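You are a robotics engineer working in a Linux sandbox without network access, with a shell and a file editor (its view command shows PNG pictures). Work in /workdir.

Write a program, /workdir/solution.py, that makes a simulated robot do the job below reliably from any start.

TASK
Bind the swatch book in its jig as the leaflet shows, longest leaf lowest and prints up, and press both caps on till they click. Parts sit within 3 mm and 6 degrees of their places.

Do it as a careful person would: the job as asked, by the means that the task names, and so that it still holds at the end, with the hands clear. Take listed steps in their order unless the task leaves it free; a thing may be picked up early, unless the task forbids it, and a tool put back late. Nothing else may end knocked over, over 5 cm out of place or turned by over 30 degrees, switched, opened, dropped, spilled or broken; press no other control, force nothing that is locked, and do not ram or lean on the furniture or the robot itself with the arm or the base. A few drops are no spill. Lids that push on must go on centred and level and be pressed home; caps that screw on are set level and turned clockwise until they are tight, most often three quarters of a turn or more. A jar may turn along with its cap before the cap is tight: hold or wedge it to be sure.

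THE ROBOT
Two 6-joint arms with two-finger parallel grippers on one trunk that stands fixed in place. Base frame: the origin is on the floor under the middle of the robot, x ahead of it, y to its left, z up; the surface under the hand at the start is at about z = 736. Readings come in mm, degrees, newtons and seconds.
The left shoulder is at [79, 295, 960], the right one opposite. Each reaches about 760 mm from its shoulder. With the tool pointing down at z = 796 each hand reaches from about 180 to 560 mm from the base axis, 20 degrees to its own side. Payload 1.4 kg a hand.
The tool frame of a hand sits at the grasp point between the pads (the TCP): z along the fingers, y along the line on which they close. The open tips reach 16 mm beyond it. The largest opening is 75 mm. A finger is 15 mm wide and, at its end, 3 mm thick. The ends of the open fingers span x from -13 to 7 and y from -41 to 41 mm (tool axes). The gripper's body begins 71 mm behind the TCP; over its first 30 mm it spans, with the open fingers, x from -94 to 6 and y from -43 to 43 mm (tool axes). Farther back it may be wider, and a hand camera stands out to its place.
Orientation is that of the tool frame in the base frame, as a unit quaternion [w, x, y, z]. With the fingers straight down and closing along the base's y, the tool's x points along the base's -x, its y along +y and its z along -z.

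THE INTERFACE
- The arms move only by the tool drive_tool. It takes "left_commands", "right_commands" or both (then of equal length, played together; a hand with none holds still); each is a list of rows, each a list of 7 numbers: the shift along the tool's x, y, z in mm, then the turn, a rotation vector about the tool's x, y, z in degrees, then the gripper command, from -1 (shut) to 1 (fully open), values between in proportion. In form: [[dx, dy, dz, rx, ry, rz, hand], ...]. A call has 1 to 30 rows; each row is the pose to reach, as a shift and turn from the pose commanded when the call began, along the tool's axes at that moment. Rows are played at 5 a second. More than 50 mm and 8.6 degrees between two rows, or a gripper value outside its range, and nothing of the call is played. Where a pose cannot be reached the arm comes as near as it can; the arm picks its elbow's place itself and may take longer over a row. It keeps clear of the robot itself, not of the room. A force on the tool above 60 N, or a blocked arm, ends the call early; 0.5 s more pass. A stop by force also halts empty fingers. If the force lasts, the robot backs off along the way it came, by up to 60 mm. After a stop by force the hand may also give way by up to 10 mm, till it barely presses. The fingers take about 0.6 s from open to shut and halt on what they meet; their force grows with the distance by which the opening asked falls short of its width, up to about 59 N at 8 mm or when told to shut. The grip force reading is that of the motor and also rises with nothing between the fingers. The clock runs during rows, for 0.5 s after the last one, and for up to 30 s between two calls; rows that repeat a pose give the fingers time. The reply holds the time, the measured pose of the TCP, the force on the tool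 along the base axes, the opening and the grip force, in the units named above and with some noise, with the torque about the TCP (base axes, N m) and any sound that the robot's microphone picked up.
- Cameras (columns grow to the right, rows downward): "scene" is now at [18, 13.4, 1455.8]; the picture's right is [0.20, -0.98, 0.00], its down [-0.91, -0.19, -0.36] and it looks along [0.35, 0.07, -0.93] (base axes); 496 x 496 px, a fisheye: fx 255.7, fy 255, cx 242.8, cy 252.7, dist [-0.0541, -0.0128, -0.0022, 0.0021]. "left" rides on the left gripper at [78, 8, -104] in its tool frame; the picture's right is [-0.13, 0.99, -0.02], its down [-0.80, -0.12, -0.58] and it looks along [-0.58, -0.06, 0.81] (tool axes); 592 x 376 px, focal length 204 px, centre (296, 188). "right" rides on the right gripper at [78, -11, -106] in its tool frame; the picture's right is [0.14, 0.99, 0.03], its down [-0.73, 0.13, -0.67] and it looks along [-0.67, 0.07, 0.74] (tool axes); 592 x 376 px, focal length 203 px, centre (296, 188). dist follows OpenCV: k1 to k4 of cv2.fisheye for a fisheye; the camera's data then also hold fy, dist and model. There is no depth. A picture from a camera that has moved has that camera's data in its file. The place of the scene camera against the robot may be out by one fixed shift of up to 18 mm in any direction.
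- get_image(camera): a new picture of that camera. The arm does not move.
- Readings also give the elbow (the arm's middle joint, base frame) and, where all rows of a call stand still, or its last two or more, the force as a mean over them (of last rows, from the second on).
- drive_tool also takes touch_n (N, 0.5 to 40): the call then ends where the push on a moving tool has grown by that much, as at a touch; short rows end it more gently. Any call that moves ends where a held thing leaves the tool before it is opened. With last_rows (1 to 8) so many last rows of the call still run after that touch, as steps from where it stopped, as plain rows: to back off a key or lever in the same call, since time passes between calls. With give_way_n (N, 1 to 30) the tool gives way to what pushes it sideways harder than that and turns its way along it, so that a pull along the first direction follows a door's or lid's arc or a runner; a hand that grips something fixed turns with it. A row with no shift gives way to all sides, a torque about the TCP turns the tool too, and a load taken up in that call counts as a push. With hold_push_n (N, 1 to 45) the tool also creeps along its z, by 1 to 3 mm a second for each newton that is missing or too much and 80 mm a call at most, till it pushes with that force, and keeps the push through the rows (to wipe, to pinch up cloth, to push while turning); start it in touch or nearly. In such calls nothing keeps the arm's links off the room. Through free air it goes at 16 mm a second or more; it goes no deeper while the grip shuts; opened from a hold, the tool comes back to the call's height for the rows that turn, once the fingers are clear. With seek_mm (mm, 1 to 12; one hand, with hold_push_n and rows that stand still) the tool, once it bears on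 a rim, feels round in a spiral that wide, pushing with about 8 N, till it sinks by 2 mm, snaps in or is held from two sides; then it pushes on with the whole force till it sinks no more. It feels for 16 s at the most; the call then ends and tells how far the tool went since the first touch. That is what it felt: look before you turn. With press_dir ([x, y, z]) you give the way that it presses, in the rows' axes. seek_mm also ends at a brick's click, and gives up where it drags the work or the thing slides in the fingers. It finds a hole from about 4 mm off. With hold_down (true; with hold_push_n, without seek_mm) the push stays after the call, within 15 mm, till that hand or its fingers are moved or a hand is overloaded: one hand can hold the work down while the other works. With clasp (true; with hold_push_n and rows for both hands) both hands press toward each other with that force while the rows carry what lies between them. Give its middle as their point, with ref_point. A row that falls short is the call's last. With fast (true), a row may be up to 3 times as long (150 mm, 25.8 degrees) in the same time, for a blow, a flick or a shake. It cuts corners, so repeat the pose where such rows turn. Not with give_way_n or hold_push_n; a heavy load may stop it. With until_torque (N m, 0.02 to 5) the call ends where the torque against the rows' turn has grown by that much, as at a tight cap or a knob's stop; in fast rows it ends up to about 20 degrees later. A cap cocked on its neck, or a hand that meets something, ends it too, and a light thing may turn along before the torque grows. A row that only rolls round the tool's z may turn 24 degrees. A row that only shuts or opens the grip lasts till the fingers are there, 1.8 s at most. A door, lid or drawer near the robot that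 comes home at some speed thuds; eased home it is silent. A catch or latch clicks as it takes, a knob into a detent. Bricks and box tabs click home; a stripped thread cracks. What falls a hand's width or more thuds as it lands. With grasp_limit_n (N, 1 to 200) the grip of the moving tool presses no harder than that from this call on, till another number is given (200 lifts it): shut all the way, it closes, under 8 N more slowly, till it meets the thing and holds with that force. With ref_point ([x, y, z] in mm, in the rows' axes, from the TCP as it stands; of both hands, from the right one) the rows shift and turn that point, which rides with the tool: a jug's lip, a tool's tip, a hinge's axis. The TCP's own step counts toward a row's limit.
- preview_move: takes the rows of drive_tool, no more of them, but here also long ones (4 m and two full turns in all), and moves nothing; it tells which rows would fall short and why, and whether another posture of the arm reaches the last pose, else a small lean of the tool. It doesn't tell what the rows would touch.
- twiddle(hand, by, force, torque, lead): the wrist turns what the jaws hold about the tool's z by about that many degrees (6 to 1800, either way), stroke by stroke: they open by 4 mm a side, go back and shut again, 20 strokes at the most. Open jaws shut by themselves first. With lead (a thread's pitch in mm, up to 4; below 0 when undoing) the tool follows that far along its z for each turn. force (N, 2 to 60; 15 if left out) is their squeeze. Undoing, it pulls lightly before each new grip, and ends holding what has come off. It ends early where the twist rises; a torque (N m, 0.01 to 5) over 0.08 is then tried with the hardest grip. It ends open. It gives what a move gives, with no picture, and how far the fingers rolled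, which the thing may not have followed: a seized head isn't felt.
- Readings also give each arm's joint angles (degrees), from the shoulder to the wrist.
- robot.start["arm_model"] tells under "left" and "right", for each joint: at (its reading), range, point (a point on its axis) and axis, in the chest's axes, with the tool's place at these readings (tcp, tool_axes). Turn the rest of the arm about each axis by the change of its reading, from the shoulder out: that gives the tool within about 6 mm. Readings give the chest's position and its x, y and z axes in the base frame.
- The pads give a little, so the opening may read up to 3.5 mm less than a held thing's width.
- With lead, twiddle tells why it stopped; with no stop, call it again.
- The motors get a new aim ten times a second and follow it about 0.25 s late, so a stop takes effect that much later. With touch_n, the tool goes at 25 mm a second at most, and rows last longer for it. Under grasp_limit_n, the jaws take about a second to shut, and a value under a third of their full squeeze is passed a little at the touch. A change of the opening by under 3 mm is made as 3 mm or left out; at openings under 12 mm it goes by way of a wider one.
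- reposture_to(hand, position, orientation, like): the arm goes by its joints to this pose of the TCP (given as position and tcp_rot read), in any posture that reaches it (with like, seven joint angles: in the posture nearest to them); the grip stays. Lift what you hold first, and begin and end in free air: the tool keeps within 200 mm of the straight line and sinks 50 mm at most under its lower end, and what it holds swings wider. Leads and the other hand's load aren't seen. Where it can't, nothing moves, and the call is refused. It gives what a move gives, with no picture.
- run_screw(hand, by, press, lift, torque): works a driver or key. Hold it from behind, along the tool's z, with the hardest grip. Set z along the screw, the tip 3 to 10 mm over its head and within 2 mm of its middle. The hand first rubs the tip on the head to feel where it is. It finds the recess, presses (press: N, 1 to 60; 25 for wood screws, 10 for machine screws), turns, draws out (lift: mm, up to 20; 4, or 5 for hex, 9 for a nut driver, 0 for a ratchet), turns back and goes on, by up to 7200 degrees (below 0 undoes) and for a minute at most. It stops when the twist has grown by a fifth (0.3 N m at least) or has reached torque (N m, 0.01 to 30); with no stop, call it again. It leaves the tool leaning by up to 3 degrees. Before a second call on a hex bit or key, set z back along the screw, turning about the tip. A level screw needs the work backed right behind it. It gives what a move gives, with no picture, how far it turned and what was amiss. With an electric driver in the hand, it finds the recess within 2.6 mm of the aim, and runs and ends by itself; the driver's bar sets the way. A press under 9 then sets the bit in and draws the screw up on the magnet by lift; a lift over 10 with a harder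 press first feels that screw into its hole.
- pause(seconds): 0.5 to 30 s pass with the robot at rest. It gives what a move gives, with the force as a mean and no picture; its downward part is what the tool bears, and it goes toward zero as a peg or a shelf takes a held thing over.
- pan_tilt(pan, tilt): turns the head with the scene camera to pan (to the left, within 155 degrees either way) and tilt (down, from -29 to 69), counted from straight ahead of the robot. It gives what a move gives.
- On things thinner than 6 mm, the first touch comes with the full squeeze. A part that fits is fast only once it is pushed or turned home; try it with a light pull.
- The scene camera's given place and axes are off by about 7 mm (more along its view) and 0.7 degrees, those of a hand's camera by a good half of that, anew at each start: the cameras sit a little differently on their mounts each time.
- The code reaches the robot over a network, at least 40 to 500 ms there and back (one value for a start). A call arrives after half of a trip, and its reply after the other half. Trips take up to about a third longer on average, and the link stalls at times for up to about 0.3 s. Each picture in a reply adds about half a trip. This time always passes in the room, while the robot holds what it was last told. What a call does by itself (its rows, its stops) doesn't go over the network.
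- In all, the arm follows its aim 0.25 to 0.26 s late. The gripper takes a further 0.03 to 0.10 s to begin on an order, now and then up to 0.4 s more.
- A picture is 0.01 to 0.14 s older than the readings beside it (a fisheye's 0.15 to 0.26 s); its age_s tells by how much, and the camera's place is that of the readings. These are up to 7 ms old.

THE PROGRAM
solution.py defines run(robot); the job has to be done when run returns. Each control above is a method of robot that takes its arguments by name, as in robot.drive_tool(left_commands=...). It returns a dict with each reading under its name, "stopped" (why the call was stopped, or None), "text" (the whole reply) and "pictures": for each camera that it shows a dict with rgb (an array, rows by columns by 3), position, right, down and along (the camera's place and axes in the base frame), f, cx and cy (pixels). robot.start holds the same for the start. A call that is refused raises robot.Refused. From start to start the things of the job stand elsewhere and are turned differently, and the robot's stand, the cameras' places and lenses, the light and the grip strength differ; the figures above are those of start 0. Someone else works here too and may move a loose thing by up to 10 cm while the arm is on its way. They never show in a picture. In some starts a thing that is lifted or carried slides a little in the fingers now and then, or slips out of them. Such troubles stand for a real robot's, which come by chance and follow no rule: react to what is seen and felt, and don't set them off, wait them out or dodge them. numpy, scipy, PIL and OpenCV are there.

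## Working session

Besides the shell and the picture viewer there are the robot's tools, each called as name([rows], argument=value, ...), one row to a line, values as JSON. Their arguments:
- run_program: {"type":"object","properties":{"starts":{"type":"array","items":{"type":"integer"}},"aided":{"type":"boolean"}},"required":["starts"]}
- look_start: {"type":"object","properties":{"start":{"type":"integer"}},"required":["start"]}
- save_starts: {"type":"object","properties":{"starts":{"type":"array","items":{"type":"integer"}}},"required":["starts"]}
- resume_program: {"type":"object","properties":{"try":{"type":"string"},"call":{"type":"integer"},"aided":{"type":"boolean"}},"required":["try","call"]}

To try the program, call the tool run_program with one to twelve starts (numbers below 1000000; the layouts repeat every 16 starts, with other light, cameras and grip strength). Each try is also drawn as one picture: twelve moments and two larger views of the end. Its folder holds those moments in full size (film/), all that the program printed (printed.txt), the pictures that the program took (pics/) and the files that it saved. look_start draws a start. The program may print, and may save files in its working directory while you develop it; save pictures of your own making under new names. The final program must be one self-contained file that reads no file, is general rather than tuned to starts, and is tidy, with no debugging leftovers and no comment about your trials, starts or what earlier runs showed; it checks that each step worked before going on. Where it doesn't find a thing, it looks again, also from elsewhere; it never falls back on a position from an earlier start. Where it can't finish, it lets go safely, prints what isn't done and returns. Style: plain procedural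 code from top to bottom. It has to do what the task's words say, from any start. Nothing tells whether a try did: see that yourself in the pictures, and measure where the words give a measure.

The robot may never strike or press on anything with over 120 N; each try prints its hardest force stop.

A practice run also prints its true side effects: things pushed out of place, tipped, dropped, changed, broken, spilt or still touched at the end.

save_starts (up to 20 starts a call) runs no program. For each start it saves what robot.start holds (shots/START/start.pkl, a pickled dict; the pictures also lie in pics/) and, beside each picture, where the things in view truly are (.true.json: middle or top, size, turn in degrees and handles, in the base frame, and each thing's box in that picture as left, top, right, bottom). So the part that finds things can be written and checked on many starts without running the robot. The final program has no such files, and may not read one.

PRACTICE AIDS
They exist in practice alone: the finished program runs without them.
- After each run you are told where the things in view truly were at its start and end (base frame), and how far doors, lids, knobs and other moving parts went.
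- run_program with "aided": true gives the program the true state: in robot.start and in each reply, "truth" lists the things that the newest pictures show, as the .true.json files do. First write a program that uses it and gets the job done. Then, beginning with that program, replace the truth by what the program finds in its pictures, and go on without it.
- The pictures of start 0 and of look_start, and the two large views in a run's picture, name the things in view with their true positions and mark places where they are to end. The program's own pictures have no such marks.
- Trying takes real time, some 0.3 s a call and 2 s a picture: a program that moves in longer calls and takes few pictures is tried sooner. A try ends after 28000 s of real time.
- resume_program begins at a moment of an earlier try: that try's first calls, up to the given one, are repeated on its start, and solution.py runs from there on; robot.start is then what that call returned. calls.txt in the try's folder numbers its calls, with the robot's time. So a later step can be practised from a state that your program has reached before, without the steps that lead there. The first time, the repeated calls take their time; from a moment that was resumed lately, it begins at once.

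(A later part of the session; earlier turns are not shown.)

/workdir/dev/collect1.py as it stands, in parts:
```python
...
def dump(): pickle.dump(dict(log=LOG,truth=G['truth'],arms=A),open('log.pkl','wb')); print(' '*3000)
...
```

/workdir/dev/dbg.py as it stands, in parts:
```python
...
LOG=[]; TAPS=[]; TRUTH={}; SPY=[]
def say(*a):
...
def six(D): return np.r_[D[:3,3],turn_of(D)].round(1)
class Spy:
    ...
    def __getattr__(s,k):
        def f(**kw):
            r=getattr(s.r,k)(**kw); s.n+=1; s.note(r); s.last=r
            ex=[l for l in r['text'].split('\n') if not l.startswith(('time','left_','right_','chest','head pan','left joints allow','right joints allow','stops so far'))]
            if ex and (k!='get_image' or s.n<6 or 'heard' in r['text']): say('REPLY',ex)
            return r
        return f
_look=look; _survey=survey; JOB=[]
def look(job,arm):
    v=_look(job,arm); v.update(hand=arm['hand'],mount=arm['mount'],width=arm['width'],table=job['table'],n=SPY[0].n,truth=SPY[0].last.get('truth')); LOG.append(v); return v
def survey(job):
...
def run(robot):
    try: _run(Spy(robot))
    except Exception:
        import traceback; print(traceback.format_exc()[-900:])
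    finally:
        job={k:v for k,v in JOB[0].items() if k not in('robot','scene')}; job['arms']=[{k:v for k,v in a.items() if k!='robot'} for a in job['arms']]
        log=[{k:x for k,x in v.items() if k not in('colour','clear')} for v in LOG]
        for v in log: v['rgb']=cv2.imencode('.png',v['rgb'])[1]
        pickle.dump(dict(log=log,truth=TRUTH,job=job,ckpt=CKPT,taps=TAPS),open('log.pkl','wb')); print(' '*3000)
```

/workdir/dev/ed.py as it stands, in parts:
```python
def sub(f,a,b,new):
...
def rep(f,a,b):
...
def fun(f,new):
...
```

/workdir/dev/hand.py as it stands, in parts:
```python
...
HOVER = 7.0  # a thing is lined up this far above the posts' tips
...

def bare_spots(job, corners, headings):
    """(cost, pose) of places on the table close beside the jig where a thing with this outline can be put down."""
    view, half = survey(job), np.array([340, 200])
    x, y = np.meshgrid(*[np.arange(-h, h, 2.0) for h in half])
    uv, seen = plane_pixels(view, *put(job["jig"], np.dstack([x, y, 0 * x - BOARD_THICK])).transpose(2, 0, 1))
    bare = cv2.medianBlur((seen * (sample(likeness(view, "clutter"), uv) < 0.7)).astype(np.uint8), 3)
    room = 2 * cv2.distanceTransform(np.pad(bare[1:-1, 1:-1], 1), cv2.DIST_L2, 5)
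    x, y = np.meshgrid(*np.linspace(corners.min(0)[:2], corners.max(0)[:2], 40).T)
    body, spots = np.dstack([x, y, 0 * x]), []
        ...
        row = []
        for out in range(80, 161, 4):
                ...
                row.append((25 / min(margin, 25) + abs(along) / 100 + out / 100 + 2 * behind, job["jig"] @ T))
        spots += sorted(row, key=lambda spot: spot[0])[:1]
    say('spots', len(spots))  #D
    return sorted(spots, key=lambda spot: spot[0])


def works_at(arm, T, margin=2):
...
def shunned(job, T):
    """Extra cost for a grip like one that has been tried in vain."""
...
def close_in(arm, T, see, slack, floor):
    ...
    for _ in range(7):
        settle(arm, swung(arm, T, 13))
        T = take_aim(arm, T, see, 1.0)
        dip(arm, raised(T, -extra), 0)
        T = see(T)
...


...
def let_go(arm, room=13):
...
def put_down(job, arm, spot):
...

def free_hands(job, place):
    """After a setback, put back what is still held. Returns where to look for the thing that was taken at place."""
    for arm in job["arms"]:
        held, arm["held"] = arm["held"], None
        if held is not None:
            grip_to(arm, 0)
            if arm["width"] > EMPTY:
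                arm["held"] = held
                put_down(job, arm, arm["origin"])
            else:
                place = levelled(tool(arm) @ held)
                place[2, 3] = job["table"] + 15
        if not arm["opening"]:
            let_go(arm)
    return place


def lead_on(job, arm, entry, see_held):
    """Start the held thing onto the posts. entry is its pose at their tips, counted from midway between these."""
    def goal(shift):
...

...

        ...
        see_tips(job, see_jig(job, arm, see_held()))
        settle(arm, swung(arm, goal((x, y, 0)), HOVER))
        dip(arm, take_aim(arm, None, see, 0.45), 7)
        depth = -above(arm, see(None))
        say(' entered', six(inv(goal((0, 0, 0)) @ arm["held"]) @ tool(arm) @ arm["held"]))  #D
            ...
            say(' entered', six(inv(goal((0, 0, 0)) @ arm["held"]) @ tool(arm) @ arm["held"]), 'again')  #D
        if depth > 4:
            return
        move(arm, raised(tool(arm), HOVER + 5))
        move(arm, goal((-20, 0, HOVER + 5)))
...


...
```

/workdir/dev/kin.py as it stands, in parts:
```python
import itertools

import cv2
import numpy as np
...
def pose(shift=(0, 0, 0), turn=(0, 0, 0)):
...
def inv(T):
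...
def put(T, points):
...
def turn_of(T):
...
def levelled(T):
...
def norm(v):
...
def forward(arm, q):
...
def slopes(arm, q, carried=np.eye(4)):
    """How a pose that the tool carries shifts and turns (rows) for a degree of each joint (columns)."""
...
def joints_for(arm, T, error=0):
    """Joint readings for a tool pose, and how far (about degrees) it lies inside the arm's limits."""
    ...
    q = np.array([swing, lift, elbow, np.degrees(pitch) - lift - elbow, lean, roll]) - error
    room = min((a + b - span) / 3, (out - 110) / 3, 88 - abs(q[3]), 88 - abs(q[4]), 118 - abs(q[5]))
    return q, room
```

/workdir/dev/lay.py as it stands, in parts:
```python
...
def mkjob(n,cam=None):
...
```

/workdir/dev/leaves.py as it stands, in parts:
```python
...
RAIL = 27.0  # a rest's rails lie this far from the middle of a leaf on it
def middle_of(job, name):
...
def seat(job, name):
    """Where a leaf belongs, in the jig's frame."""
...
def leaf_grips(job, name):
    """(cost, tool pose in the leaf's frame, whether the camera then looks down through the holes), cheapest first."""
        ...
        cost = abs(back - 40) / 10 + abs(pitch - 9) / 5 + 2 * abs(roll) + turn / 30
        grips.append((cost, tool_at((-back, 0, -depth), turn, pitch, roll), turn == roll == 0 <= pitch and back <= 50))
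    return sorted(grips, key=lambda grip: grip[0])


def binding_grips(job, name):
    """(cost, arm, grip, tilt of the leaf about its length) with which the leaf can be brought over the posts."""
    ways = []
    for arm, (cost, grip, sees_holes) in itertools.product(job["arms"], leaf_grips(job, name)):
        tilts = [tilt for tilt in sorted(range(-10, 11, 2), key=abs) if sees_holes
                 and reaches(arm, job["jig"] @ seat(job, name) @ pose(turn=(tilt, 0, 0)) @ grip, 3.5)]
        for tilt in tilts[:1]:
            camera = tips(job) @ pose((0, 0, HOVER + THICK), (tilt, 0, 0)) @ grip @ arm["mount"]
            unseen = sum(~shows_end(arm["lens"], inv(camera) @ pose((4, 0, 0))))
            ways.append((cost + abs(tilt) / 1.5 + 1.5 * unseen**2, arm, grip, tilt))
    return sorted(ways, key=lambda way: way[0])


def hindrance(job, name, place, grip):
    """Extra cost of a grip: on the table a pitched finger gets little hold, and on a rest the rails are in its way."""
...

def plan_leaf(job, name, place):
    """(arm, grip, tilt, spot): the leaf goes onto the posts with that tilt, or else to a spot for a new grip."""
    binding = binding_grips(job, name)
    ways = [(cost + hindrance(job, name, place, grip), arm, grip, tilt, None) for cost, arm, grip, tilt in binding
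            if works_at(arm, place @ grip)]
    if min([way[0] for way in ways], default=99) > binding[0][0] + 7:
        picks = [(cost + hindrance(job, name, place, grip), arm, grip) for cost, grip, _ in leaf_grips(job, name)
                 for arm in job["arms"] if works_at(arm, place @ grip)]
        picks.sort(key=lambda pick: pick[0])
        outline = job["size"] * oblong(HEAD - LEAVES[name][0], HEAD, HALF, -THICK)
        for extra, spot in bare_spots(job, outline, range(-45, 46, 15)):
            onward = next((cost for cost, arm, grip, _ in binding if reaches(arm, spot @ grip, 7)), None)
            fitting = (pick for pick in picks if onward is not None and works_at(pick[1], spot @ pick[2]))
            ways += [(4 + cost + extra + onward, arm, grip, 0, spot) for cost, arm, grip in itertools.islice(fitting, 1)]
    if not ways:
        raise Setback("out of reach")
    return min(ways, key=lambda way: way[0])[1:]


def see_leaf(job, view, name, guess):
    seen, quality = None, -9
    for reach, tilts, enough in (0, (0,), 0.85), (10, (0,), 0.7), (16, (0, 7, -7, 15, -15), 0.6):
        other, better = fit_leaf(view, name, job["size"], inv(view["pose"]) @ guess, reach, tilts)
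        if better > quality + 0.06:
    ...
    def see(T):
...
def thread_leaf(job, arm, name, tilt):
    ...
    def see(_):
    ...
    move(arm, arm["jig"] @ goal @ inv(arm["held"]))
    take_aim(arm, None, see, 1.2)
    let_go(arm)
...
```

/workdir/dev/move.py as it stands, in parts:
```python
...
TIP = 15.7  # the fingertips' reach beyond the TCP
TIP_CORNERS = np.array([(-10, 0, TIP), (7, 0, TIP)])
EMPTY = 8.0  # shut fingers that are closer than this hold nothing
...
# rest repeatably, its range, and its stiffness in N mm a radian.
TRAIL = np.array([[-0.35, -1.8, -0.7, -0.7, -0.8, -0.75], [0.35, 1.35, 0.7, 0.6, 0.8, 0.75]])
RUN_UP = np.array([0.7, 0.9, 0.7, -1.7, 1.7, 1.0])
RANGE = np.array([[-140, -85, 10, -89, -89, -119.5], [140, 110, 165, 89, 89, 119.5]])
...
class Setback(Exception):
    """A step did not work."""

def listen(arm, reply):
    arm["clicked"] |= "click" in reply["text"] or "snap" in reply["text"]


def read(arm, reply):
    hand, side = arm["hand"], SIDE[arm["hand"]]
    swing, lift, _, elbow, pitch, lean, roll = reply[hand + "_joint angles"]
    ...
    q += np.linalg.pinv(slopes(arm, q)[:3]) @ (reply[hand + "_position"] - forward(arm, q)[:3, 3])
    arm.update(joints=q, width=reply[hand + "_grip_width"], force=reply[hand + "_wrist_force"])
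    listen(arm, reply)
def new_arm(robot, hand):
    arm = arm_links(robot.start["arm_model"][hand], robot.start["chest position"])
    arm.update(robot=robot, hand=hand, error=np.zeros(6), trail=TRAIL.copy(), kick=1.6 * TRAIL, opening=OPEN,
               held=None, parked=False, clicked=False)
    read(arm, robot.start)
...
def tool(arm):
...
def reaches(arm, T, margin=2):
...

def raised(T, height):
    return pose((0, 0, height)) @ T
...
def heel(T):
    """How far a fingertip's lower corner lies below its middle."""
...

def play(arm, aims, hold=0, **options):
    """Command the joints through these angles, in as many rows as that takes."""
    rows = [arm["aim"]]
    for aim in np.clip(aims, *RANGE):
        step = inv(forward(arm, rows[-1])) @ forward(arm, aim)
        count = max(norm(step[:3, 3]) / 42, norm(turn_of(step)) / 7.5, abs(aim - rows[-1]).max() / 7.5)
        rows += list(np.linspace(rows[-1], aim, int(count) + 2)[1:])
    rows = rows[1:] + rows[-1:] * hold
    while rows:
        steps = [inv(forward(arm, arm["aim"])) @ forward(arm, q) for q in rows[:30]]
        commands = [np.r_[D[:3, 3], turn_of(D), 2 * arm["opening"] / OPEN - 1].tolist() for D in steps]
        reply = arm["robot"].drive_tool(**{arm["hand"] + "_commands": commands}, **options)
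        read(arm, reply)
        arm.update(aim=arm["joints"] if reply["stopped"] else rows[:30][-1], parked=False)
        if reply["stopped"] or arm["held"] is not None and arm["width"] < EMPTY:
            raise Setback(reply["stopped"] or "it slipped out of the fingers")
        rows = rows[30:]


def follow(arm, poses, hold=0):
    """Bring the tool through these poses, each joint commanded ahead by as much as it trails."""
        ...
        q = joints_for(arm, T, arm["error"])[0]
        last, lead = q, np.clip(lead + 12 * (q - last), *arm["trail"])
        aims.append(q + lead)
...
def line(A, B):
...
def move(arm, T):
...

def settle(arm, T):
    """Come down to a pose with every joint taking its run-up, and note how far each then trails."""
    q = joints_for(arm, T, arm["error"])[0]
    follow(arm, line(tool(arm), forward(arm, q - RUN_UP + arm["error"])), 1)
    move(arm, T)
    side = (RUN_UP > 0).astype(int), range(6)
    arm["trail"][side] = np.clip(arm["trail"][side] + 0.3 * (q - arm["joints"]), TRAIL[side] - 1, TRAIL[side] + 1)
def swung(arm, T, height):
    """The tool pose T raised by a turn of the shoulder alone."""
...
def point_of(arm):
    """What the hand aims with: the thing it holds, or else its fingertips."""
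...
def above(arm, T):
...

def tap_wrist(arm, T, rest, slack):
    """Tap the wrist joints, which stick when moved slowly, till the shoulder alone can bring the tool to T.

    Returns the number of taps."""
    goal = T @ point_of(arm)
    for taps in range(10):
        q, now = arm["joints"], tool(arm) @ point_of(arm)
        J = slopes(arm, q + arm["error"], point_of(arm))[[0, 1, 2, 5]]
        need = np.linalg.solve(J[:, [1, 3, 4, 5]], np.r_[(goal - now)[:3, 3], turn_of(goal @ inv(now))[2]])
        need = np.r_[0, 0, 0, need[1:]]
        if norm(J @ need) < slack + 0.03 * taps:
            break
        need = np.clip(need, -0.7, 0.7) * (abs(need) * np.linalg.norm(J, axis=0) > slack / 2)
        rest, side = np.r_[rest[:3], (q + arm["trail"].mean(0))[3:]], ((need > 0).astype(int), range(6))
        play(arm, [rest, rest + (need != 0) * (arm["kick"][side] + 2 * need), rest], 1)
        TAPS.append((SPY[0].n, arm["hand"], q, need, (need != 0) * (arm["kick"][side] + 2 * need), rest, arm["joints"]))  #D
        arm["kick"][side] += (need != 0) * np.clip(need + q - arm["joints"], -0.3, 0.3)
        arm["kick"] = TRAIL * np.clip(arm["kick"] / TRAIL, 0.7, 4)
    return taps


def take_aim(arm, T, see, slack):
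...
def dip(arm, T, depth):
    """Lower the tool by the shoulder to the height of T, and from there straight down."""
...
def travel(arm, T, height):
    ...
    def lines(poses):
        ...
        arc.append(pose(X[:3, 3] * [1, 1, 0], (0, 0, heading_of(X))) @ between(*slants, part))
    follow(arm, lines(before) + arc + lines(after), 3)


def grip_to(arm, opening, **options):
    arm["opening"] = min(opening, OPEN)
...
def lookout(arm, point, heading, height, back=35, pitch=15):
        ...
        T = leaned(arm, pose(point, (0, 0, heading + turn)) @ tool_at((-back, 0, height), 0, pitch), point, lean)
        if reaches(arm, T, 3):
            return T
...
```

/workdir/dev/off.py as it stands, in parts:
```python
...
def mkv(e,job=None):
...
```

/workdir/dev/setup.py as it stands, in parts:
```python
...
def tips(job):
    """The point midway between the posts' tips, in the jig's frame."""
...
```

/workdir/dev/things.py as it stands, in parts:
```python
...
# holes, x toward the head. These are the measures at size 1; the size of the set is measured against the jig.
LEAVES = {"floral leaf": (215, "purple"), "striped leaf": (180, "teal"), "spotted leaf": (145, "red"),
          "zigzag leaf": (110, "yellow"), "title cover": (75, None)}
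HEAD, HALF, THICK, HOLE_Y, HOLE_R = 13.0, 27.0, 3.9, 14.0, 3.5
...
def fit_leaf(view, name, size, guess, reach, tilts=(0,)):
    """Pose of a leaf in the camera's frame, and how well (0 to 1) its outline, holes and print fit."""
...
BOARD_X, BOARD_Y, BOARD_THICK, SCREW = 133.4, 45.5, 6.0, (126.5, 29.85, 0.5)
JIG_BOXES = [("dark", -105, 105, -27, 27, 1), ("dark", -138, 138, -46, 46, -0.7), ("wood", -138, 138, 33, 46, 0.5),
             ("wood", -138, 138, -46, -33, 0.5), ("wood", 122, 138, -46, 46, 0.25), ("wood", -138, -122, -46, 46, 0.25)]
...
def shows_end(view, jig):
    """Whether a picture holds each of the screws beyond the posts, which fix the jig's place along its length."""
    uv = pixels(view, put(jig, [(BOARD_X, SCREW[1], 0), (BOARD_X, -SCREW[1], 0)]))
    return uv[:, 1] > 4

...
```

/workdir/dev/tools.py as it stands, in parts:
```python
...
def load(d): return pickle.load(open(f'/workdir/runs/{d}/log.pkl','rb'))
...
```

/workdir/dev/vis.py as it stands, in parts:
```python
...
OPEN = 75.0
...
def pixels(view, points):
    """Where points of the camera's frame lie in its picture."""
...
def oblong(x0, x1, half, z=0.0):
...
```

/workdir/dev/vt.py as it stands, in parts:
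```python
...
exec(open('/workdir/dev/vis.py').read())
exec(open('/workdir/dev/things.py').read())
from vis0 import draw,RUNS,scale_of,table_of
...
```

View /workdir/pics/a.png

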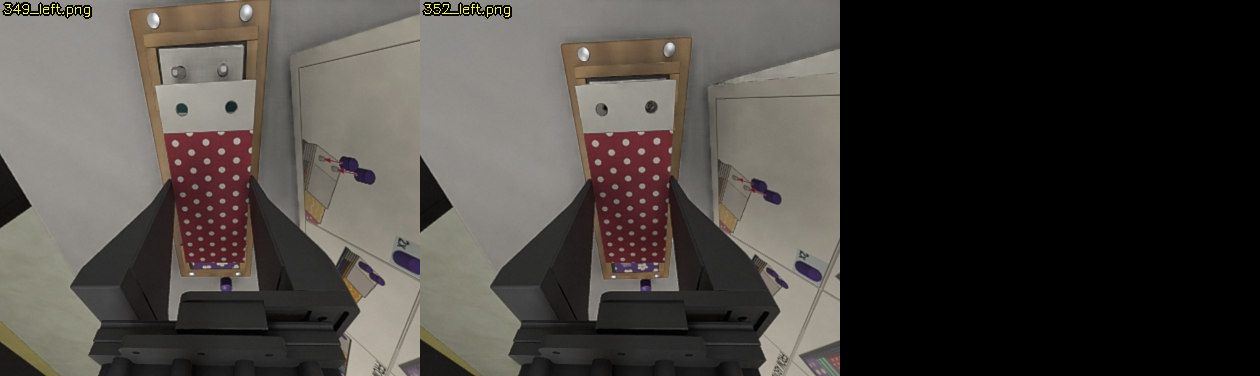

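```bash
cd /workdir/dev && python3 - <<'P'
from ed import *
rep('kin.py','room = min((a + b - span) / 3, (out - 110) / 3, 88','room = min((a + b - span) / 3, (out - 110) / 3, 153 - q[2], 88')
sub('move.py','TRAIL = np.array','RUN_UP =','TRAIL = np.array([[-0.4, -1.8, -0.7, -0.75, -0.8, -0.75], [0.4, 1.35, 0.8, 0.6, 0.85, 0.75]])\n')
fun('move.py','''
def listen(arm, reply):
    """A cap snaps as it goes home, and pops if it comes loose again."""
    for sound in re.findall(r"\\b(click|snap|pop)\\b", reply["text"]):
        arm["clicked"] = sound != "pop"
''')
rep('kin.py','import itertools\n','import itertools\nimport re\n')
rep('move.py','''arm.update(joints=q, width=reply[hand + "_grip_width"], force=reply[hand + "_wrist_force"])''','''arm.update(joints=q, posture=reply[hand + "_joint angles"], width=reply[hand + "_grip_width"],
               force=reply[hand + "_wrist_force"])''')
rep('move.py','''trail=TRAIL.copy(), kick=1.6 * TRAIL, opening=OPEN,
               held=None, parked=False, clicked=False)''','''kick=np.full((2, 6), 1.25), opening=OPEN, held=None,
               parked=False, adrift=False, clicked=False)''')
rep('move.py','''def raised(T, height):''','''def strain(arm, T):
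    """The cost of working at a pose: with its elbow nearly straight the arm is hard to steer."""
    return max(0, 56 - joints_for(arm, T, arm["error"])[0][2]) ** 2 / 40


def raised(T, height):''')
fun('move.py','''
def play(arm, aims, hold=0, **options):
    """Command the joints through these angles, in as many rows as that takes."""
    rows = [arm["aim"]]
    for aim in np.clip(aims, *RANGE):
        step = inv(forward(arm, rows[-1])) @ forward(arm, aim)
        count = max(norm(step[:3, 3]) / 42, norm(turn_of(step)) / 7.5, abs(aim - rows[-1]).max() / 7.5)
        rows += list(np.linspace(rows[-1], aim, int(count) + 2)[1:])
    rows = rows[1:] + rows[-1:] * hold
    while rows:
        reply = arm["robot"].drive_tool(**commands(arm, rows[:30]), **options)
        read(arm, reply)
        arm.update(aim=rows[:30][-1], parked=False)
        if reply["stopped"] or "out of reach" in reply["text"]:
            arm.update(aim=arm["joints"], adrift=True)
            raise Setback(reply["stopped"] or "the arm fell short")
        if arm["held"] is not None and arm["width"] < EMPTY:
            raise Setback("it slipped out of the fingers")
        rows = rows[30:]
''')
rep('move.py','def play(arm','''def commands(arm, rows):
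    steps = [inv(forward(arm, arm["aim"])) @ forward(arm, q) for q in rows]
    grip = 2 * arm["opening"] / OPEN - 1
    return {arm["hand"] + "_commands": [np.r_[step[:3, 3], turn_of(step), grip].tolist() for step in steps]}


def unhindered(arm, T):
    """Whether the arm keeps clear of the robot's own body at a pose, with a little to spare."""
    if T[0, 3] > 340:
        return True
    row = joints_for(arm, pose((-8, 0, -8)) @ T, arm["error"])[0]
    text = arm["robot"].preview_move(**commands(arm, [row]))["text"]
    return "no clear posture" not in text or "other arm" in text


def regain_aim(arm):
    """Rows count from the commanded pose. After a call that ended early, command a known one."""
    T = forward(arm, arm["aim"])
    quaternion = np.roll(Rotation.from_matrix(T[:3, :3]).as_quat(), 1)
    try:
        read(arm, arm["robot"].reposture_to(hand=arm["hand"], position=T[:3, 3].tolist(),
                                            orientation=quaternion.tolist(), like=list(arm["posture"])))
        arm["adrift"] = False
    except arm["robot"].Refused as refusal:
        print(f"{arm['hand']} arm: {refusal}")


def play(arm''')
rep('move.py','*arm["trail"])','*TRAIL)')
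fun('move.py','''
def settle(arm, T):
    """Come down to a pose with every joint taking its run-up."""
    follow(arm, line(tool(arm), forward(arm, joints_for(arm, T)[0] - RUN_UP)), 1)
    move(arm, T)
''')
fun('move.py','''
def tap_wrist(arm, T, rest, slack):
    """Tap the wrist joints, which stick when moved slowly, till the shoulder alone can bring the tool to T.

    Returns the number of taps."""
    goal = T @ point_of(arm)
    for taps in range(8):
        q, now = arm["joints"], tool(arm) @ point_of(arm)
        J = slopes(arm, q + arm["error"], point_of(arm))[[0, 1, 2, 5]]
        need = np.linalg.solve(J[:, [1, 3, 4, 5]], np.r_[(goal - now)[:3, 3], turn_of(goal @ inv(now))[2]])
        need = np.r_[0, 0, 0, need[1:]]
        if norm(J @ need) < slack + 0.04 * taps:
            break
        need = np.clip(need, -0.6, 0.6) * (abs(need) * np.linalg.norm(J, axis=0) > slack / 2)
        rest, side = np.r_[rest[:3], (q + TRAIL.mean(0))[3:]], ((need > 0).astype(int), range(6))
        play(arm, [rest, rest + np.sign(need) * arm["kick"][side] + 2 * need, rest], 1)
        TAPS.append((SPY[0].n, arm["hand"], q, need, np.sign(need) * arm["kick"][side] + 2 * need, rest, arm["joints"]))  #D
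        shortfall = np.sign(need) * np.clip(need + q - arm["joints"], -0.3, 0.3)
        arm["kick"][side] = np.clip(arm["kick"][side] + 0.7 * shortfall, 0.7, 1.9)
    return taps
''')
fun('move.py','''
def take_aim(arm, T, see, slack, rounds=3):
    """Look and tap in turns. see(T) tells by the hand's camera where the tool pose T lies.

    Returns that pose, and whether the aim is steady."""
    rest = arm["joints"] + TRAIL.mean(0)
    for _ in range(rounds):
        T = see(T)
        off = six(inv(T @ point_of(arm)) @ tool(arm) @ point_of(arm))  #D
        taps = tap_wrist(arm, T, rest, slack)
        say(' hover', off, 'taps', taps, 'elbow', int(arm['joints'][2]))  #D
        if taps <= 1:
            break
    return T, taps <= 4


def line_up(arm, T, see, height, slack):
    """Hover this high over the tool pose T, from where the shoulder alone brings the tool to it. Returns T as seen."""
    for _ in range(3):
        settle(arm, swung(arm, T, height))
        T, steady = take_aim(arm, T, see, slack)
        if steady and abs(above(arm, T) - height) < 5:
            break
    return T
''')
rep('move.py','''    follow(arm, lines(before) + arc + lines(after), 3)
''','''    follow(arm, lines(before) + arc + lines(after), 3)
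    if arm["adrift"]:
        regain_aim(arm)
''')
rep('move.py','if reaches(arm, T, 3):','if reaches(arm, T, 3) and unhindered(arm, T):')
rep('hand.py','''        settle(arm, swung(arm, T, 13))
        T = take_aim(arm, T, see, 1.0)
''','''        T = line_up(arm, T, see, 13, 1.0)
''')
rep('hand.py','''        settle(arm, swung(arm, goal((x, y, 0)), HOVER))
        dip(arm, take_aim(arm, None, see, 0.45), 7)
''','''        dip(arm, line_up(arm, goal((x, y, 0)), see, HOVER, 0.45), 7)
''')
rep('hand.py','''        if depth > 4:
            return''','''        if depth > 4:
            arm["origin"] = None
            return''')
fun('hand.py','''
def free_hands(job, place):
    """After a setback, put back what is still held, unless it is on the posts.

    Returns where to look for the thing that was taken at place."""
    for arm in job["arms"]:
        held, arm["held"] = arm["held"], None
        if held is not None:
            grip_to(arm, 0)
            if arm["width"] > EMPTY and arm["origin"] is not None:
                arm["held"] = held
                put_down(job, arm, arm["origin"])
            else:
                place = levelled(tool(arm) @ held)
                place[2, 3] = job["table"] + 15
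        if not arm["opening"]:
            let_go(arm)
    return place
''')
rep('leaves.py','take_aim(arm, None, see, 1.2)','take_aim(arm, None, see, 1.2, 2)')
rep('leaves.py','turn == roll == 0 <= pitch and back <= 50))','turn == roll == 0 <= pitch + 10 and back <= 50))')
fun('leaves.py','''
def binding_grips(job, name):
    """(cost, arm, grip, tilt of the leaf about its length) with which the leaf can be brought over the posts."""
    ways = []
    for arm, (cost, grip, sees_holes) in itertools.product(job["arms"], leaf_grips(job, name)):
        choices = []
        for tilt in range(-10, 11, 2):
            hover = tips(job) @ pose((0, 0, HOVER + THICK), (tilt, 0, 0))
            if sees_holes and reaches(arm, job["jig"] @ seat(job, name) @ pose(turn=(tilt, 0, 0)) @ grip, 3.5):
                extra = abs(tilt) / 1.5 + strain(arm, job["jig"] @ hover @ grip) + blindness(job, arm, hover, grip)
                choices.append((cost + extra, arm, grip, tilt))
        ways += cheapest(choices)[:1]
    return cheapest(ways)
''')
rep('leaves.py','def binding_grips','''def blindness(job, arm, hover, grip):
    """The cost of not seeing the far corners of the jig past a leaf that hovers at this pose in the jig's frame."""
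    camera = grip @ arm["mount"]
    rays = put(inv(hover), END) - camera[:3, 3]
    crossings = camera[:3, 3] - rays * camera[2, 3] / rays[:, 2:]
    past_leaf = (abs(crossings[:, :2]) > job["size"] * np.array([HEAD, HALF]) + 6).any(1)
    return 2 * sum(~(past_leaf & shows_end(arm["lens"], inv(hover @ camera) @ pose((4, 0, 0))))) ** 2


def binding_grips''')
rep('things.py','JIG_BOXES = [','END = np.array([(BOARD_X, SCREW[1], 0), (BOARD_X, -SCREW[1], 0)])\nJIG_BOXES = [')
rep('things.py','''    uv = pixels(view, put(jig, [(BOARD_X, SCREW[1], 0), (BOARD_X, -SCREW[1], 0)]))
    return uv[:, 1] > 4''','''    return pixels(view, put(jig, END))[:, 1] > 4''')
rep('hand.py','def bare_spots','''def cheapest(ways):
    return sorted(ways, key=lambda way: way[0])


def bare_spots''')
rep('hand.py','sorted(row, key=lambda spot: spot[0])','cheapest(row)')
rep('hand.py','sorted(spots, key=lambda spot: spot[0])','cheapest(spots)')
rep('leaves.py','sorted(grips, key=lambda grip: grip[0])','cheapest(grips)')
fun('leaves.py','''
def hindrance(job, arm, name, place, grip):
    """Extra cost of a grip: on the table a pitched finger gets little hold, and on a rest the rails are in its way."""
    cost = shunned(job, place @ grip) + strain(arm, place @ grip) / 2
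    if place[2, 3] < job["table"] + 13:
        return cost + 0.6 * heel(grip) ** 2
    from_middle = abs(put(grip, TIP_CORNERS.mean(0)) - middle_of(job, name))[0]
    return cost + 3 * (abs(from_middle - RAIL * job["size"]) < 15)
''')
fun('leaves.py','''
def plan_leaf(job, name, place):
    """(arm, grip, tilt, spot): the leaf goes onto the posts with that tilt, or else to a spot for a new grip."""
    binding = binding_grips(job, name)
    ways = cheapest((cost + hindrance(job, arm, name, place, grip), arm, grip, tilt, None)
                    for cost, arm, grip, tilt in binding if works_at(arm, place @ grip))
    ways = first(1, (way for way in ways if unhindered(way[1], place @ way[2])))
    if binding and (not ways or ways[0][0] > binding[0][0] + 7):
        picks = cheapest((cost + hindrance(job, arm, name, place, grip), arm, grip) for arm in job["arms"]
                         for cost, grip, _ in leaf_grips(job, name) if works_at(arm, place @ grip))
        picks = first(40, (pick for pick in picks if unhindered(pick[1], place @ pick[2])))
        outline = job["size"] * oblong(HEAD - LEAVES[name][0], HEAD, HALF, -THICK)
        relays = []
        for extra, spot in bare_spots(job, outline, range(-45, 46, 15)):
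            onward = first(1, (way for way in binding if reaches(way[1], spot @ way[2], 7)))
            fitting = first(1, (pick for pick in picks if onward and works_at(pick[1], spot @ pick[2])))
            relays += [(4 + extra + pick[0] + way[0], spot, pick, way) for pick in fitting for way in onward]
        ways += first(1, ((cost, *pick[1:], 0, spot) for cost, spot, pick, way in cheapest(relays)
                          if unhindered(pick[1], spot @ pick[2]) and unhindered(way[1], spot @ way[2])))
    if not ways:
        raise Setback("out of reach")
    return cheapest(ways)[0][1:]
''')
rep('hand.py','def bare_spots','''def first(count, ways):
    return list(itertools.islice(ways, count))


def bare_spots''')
# dbg: keep memory small
rep('dbg.py','_look=look;','''def shrink(v):
    return {k:(cv2.imencode('.png',x)[1] if k=='rgb' and x.ndim==3 else x) for k,x in v.items() if k not in('colour','clear','wood')}
def keep(v):
    LOG.append(v)
    if len(LOG)>20: LOG[-20]=shrink(LOG[-20])
_look=look;''')
s=open('dbg.py').read().replace("truth=SPY[0].last.get('truth')); LOG.append(v)","truth=SPY[0].last.get('truth')); keep(v)"); open('dbg.py','w').write(s)
sub('dbg.py','        log=[{k:x','        pickle.dump(dict','        log=[shrink(v) for v in LOG]\n')
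rep('dbg.py',"if ex and (k!='get_image' or s.n<6 or 'heard' in r['text'])","if ex and (k not in('get_image','preview_move') or 'heard' in r['text'])")
P
cd .. && ./build.sh setup hand leaves caps job dbg && python3 dev/lint.py; cd dev; python3 - <<'P'
from lay import *
for n in range(16):
    job=mkjob(n); t=time.time(); B=binding_grips(job,'floral leaf')
    print(n,' | '.join('%.1f %s b%d p%d t%d e%d'%(c,a['hand'][0],-put(g,(0,0,TIP))[0].round(),round(np.degrees(np.arcsin(g[0,2]))),t_,joints_for(a,job['jig']@tips(job)@pose((0,0,10),(t_,0,0))@g)[0][2]) for c,a,g,t_ in B[:4]),'%.1fs'%(time.time()-t))
P
```

```text
unused {'CAP_TOP'}
long [505, 1132, 1206, 1359, 1381, 1481, 1485, 1487, 1491, 1496, 1502, 1504] 1518 lines
0 0.2 l b40 p10 t0 e94 | 0.8 l b40 p5 t0 e98 | 1.2 l b30 p10 t0 e96 | 1.2 l b40 p15 t0 e90 0.2s
1 1.2 l b30 p10 t0 e67 | 1.8 l b30 p5 t0 e72 | 2.2 l b20 p10 t0 e70 | 2.2 l b30 p15 t0 e61 0.2s
2 1.2 l b30 p10 t0 e106 | 1.2 l b40 p15 t0 e100 | 1.8 l b30 p5 t0 e109 | 2.2 l b40 p10 t0 e104 0.2s
3 0.2 l b40 p10 t0 e92 | 0.8 l b40 p5 t0 e96 | 1.2 l b30 p10 t0 e94 | 1.2 l b40 p15 t0 e88 0.2s
4 3.9 l b40 p-10 t0 e54 | 4.6 l b40 p-5 t-2 e51 | 4.7 l b30 p-5 t0 e50 | 4.8 l b30 p-10 t0 e57 0.2s
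5 0.2 l b40 p10 t0 e84 | 0.8 l b40 p5 t0 e89 | 1.2 l b30 p10 t0 e87 | 1.2 l b40 p15 t0 e79 0.2s
6 0.2 l b40 p10 t0 e67 | 0.8 l b40 p5 t0 e73 | 1.2 l b30 p10 t0 e70 | 1.2 l b40 p15 t0 e61 0.2s
7 2.2 r b40 p20 t0 e95 | 3.2 r b40 p25 t0 e98 | 3.8 l b30 p-5 t0 e56 | 4.2 r b30 p25 t0 e97 0.2s
8 2.2 r b40 p20 t0 e82 | 2.2 r b50 p15 t0 e80 | 3.2 r b40 p25 t0 e85 | 3.2 r b50 p20 t0 e83 0.2s
9 0.2 l b40 p10 t0 e75 | 0.8 l b40 p5 t0 e81 | 1.2 l b30 p10 t0 e78 | 1.2 l b40 p15 t0 e69 0.2s
10 0.2 l b40 p10 t0 e64 | 0.8 l b40 p5 t0 e70 | 1.2 l b30 p10 t0 e67 | 1.2 l b40 p15 t0 e57 0.2s
11 3.9 l b40 p-10 t0 e54 | 4.2 l b40 p-5 t0 e48 | 4.4 l b30 p-5 t0 e51 | 4.6 l b40 p0 t-4 e53 0.2s
12 1.0 l b40 p5 t0 e53 | 1.8 l b30 p5 t0 e56 | 1.8 l b40 p0 t0 e58 | 2.0 l b40 p10 t-2 e51 0.2s
13 9.2 l b40 p-10 t-8 e53 | 9.4 l b30 p-10 t-6 e51 | 9.8 l b40 p-5 t-10 e52 | 9.9 l b20 p-10 t-6 e54 0.1s
14 2.9 l b40 p-5 t0 e53 | 3.7 l b40 p0 t-2 e51 | 3.8 l b30 p0 t0 e49 | 3.8 l b30 p-5 t0 e56 0.2s
15 0.2 r b40 p10 t0 e55 | 2.2 r b30 p15 t0 e58 | 3.2 r b50 p10 t0 e57 | 4.2 r b20 p20 t0 e61 0.2s
```

```bash
cd /workdir/dev; python3 - <<'P'
from off import *
for r in '021_start1','021_start4','022_start13','023_start3','023_start6','023_start7','023_start11','023_start15':
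    D=load(r)
    for e in D['log']:
        if any(s.startswith('bound') for s in e.get('said',[])):
            v=mkv(e); name,seen,s=v['leaf']; job=dict(book=v['book'][0],size=s); G=v['jig']@seat(job,name); o=[]
            for sh,reach in ((0,0,0),0),((0,0,0),10),((6,-6,0),10),((-5,7,0),10):
                T,q=fit_leaf(v,name,s,G@pose(sh),reach); o.append('%.2f %s'%(q,' '.join('%.1f'%x for x in six(inv(G)@T)[[0,1,2,5]])))
            print(r[9:],e['n'],name[:3],' | '.join(o))
P
```

```text
1 86 flo 0.89 -0.1 -1.7 -0.4 -0.3 | 0.89 -0.1 -1.7 -0.4 -0.3 | 0.89 -0.1 -1.7 -0.4 -0.3 | 0.89 -0.1 -1.7 -0.4 -0.3
1 195 str 0.89 -0.5 -0.2 0.2 -0.1 | 0.91 -0.5 -0.2 0.3 -0.1 | 0.91 -0.5 -0.2 0.3 -0.1 | 0.91 -0.5 -0.2 0.3 -0.1
1 293 spo 0.78 -0.5 0.3 0.7 0.2 | 0.85 -0.5 0.2 0.9 0.1 | 0.85 -0.5 0.2 0.9 0.1 | 0.85 -0.5 0.2 0.9 0.1
1 338 zig 0.83 0.1 0.0 0.8 -0.3 | 0.83 0.1 0.0 0.8 -0.3 | 0.83 0.1 0.0 0.8 -0.3 | 0.83 0.1 0.0 0.8 -0.3
1 457 tit 0.90 0.2 -0.1 0.9 -0.4 | 0.90 0.2 -0.1 1.0 -0.4 | 0.90 0.2 -0.1 1.0 -0.4 | 0.90 0.2 -0.1 1.0 -0.4
4 91 flo 0.93 -2.0 -0.7 1.2 0.5 | 0.93 -2.0 -0.7 1.2 0.5 | 0.93 -2.0 -0.7 1.2 0.5 | 0.93 -2.0 -0.7 1.2 0.5
4 157 str 0.90 2.0 1.6 1.8 -0.0 | 0.90 2.0 1.6 1.9 -0.0 | 0.90 2.0 1.6 1.9 -0.0 | 0.90 2.0 1.6 1.9 -0.0
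4 241 spo 0.81 1.4 1.5 1.5 1.4 | 0.81 1.5 1.5 1.6 1.4 | 0.81 1.5 1.5 1.6 1.4 | 0.81 1.5 1.5 1.6 1.4
4 280 zig 0.90 -0.1 -1.2 1.4 0.4 | 0.90 -0.0 -1.2 1.5 0.4 | 0.90 -0.0 -1.2 1.5 0.4 | 0.90 -0.0 -1.2 1.5 0.4
4 359 tit 0.97 0.3 -0.9 2.0 0.0 | 0.97 0.3 -0.9 2.0 0.0 | 0.97 0.3 -0.9 2.0 0.0 | 0.97 0.3 -0.9 2.0 0.0
13 86 flo 0.88 0.9 -0.8 0.6 0.4 | 0.87 0.9 -0.8 0.6 0.4 | 0.87 0.9 -0.8 0.6 0.4 | 0.87 0.9 -0.8 0.8 0.4
13 166 str 0.88 0.1 0.1 1.3 0.8 | 0.88 0.1 0.1 1.3 0.8 | 0.88 0.1 0.1 1.3 0.8 | 0.88 0.1 0.1 1.3 0.8
13 254 spo 0.92 0.3 -0.5 1.1 1.3 | 0.93 0.3 -0.5 1.2 1.3 | 0.93 0.3 -0.5 1.2 1.3 | 0.93 0.3 -0.5 1.2 1.3
13 309 zig 0.90 0.3 -0.4 0.2 0.4 | 0.90 0.3 -0.4 0.3 0.4 | 0.90 0.3 -0.4 0.2 0.4 | 0.90 0.3 -0.4 0.3 0.4
13 380 tit 0.90 0.3 -0.4 0.3 0.5 | 0.90 0.3 -0.4 0.3 0.5 | 0.90 0.3 -0.4 0.3 0.5 | 0.90 0.3 -0.4 0.3 0.5
3 86 flo 0.86 -0.5 -0.5 -0.3 -0.2 | 0.89 -0.5 -0.6 -0.3 -0.2 | 0.89 -0.5 -0.6 -0.3 -0.2 | 0.89 -0.5 -0.6 -0.3 -0.2
3 156 str 0.92 0.1 -0.0 0.8 -0.1 | 0.92 0.2 -0.1 1.6 -0.2 | 0.92 0.2 -0.1 1.6 -0.2 | 0.92 0.2 -0.1 1.6 -0.2
3 196 spo 0.90 0.2 0.7 0.6 -0.3 | 0.90 0.2 0.7 0.7 -0.3 | 0.90 0.2 0.7 0.7 -0.3 | 0.90 0.2 0.7 0.7 -0.3
3 274 zig 0.88 0.8 0.9 1.0 0.0 | 0.88 0.8 0.9 1.1 0.0 | 0.88 0.8 0.9 1.1 0.0 | 0.88 0.8 0.9 1.1 0.0
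3 366 tit 0.87 0.2 0.4 1.4 -0.2 | 0.87 0.2 0.4 1.5 -0.2 | 0.87 0.2 0.4 1.5 -0.2 | 0.87 0.2 0.4 1.5 -0.2
6 87 flo 0.90 0.3 0.1 1.1 -0.1 | 0.90 0.3 0.1 1.1 -0.1 | 0.90 0.3 0.1 1.1 -0.1 | 0.90 0.3 0.1 1.1 -0.1
6 158 str 0.90 0.4 -0.2 1.3 0.0 | 0.90 0.5 -0.1 1.6 0.0 | 0.90 0.5 -0.1 1.6 0.0 | 0.90 0.5 -0.1 1.6 0.0
6 201 spo 0.79 -1.0 -0.3 1.5 -0.4 | 0.79 -1.0 -0.3 1.6 -0.4 | 0.79 -1.0 -0.3 1.5 -0.4 | 0.79 -1.0 -0.3 1.6 -0.4
6 264 zig 0.82 0.8 0.1 0.5 0.0 | 0.82 0.8 0.1 0.6 0.0 | 0.82 0.8 0.1 0.6 0.0 | 0.82 0.8 0.1 0.6 0.0
6 344 tit 0.79 0.0 0.8 1.2 -0.0 | 0.80 0.0 0.8 1.2 0.0 | 0.80 0.0 0.8 1.2 0.0 | 0.80 0.0 0.8 1.2 0.0
7 90 flo 0.88 -0.3 -0.4 1.2 0.0 | 0.88 -0.3 -0.4 1.2 0.0 | 0.88 -0.3 -0.4 1.2 0.0 | 0.88 -0.3 -0.4 1.2 0.0
7 191 str 0.87 0.7 0.2 1.8 0.1 | 0.87 0.7 0.2 1.9 0.1 | 0.87 0.7 0.2 1.9 0.1 | 0.87 0.7 0.2 1.9 0.1
7 251 spo 0.95 -0.7 0.2 3.3 0.5 | 0.95 -0.7 0.2 3.5 0.5 | 0.95 -0.7 0.2 3.5 0.5 | 0.95 -0.7 0.2 3.5 0.5
7 366 zig 0.90 1.3 -1.2 1.2 0.1 | 0.90 1.3 -1.2 1.3 0.1 | 0.90 1.3 -1.2 1.3 0.1 | 0.90 1.3 -1.2 1.3 0.1
7 429 tit 0.92 -0.3 -0.3 2.2 -0.0 | 0.92 -0.3 -0.3 2.2 -0.0 | 0.92 -0.3 -0.3 2.2 -0.0 | 0.92 -0.3 -0.3 2.2 -0.0
11 117 flo 0.85 0.1 -0.0 -0.2 -0.3 | 0.85 0.1 -0.0 -0.2 -0.3 | 0.85 0.1 -0.0 -0.2 -0.3 | 0.85 0.1 -0.0 -0.2 -0.3
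11 202 str 0.74 0.4 -2.9 0.7 -0.3 | 0.88 0.3 -2.8 0.8 0.3 | 0.88 0.3 -2.8 0.8 0.3 | 0.88 0.3 -2.8 0.8 0.3
11 438 spo 0.34 1.3 0.5 3.5 1.1 | 0.90 0.7 11.3 1.4 2.9 | 0.43 4.6 -4.6 3.0 2.6 | 0.90 0.7 11.2 1.4 2.9
11 440 spo 0.29 1.3 0.4 4.2 1.0 | 0.87 0.9 11.0 0.4 2.5 | 0.31 1.6 -5.9 0.6 -1.1 | 0.87 0.9 11.0 0.4 2.5
11 442 spo 0.33 1.7 0.6 5.3 1.2 | 0.86 0.8 11.1 0.7 2.4 | 0.33 12.3 -5.1 7.3 -0.2 | 0.86 0.8 11.1 0.8 2.4
11 446 spo 0.29 1.1 0.6 3.5 1.2 | 0.83 0.7 11.0 0.5 2.4 | 0.24 10.2 -5.6 -0.3 -3.1 | 0.83 0.7 11.0 0.5 2.4
11 448 spo 0.39 1.2 0.8 4.0 1.1 | 0.80 0.8 11.0 1.0 2.6 | 0.33 2.0 -5.7 0.6 -0.9 | 0.80 0.8 11.0 1.0 2.6
11 450 spo 0.40 1.2 0.7 3.3 1.0 | 0.82 0.8 10.9 1.0 2.4 | 0.30 5.7 -5.6 -1.4 -0.5 | 0.81 0.8 11.0 1.1 2.8
11 693 spo 0.20 2.3 -1.6 7.1 0.1 | 0.62 -0.1 9.7 12.3 1.9 | 0.27 10.2 -6.4 9.0 -2.1 | 0.85 -0.1 9.4 19.6 4.3
11 695 spo 0.23 1.0 -1.7 8.7 -0.0 | 0.38 1.0 9.8 8.4 -1.1 | 0.21 3.3 -8.4 -0.2 -0.8 | 0.73 0.2 9.5 20.3 4.3
11 697 spo 0.24 2.6 -1.4 8.7 -0.2 | 0.66 -0.5 9.8 11.2 1.5 | 0.19 6.1 -7.4 -2.0 -0.4 | 0.77 -0.2 9.4 19.8 4.1
15 131 flo 0.87 0.4 -1.0 1.3 -0.1 | 0.70 0.3 -0.8 1.3 0.5 | 0.70 0.3 -0.8 1.3 0.5 | 0.70 0.3 -0.8 1.3 0.5
15 185 str 0.81 0.7 0.1 1.8 0.5 | 0.75 0.8 0.1 2.5 0.5 | 0.75 0.8 0.1 2.5 0.5 | 0.75 0.8 0.1 2.5 0.5
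15 274 spo 0.80 0.4 0.8 5.1 0.5 | 0.83 0.4 0.8 5.5 0.5 | 0.83 0.4 0.8 5.5 0.5 | 0.83 0.4 0.8 5.5 0.5
```

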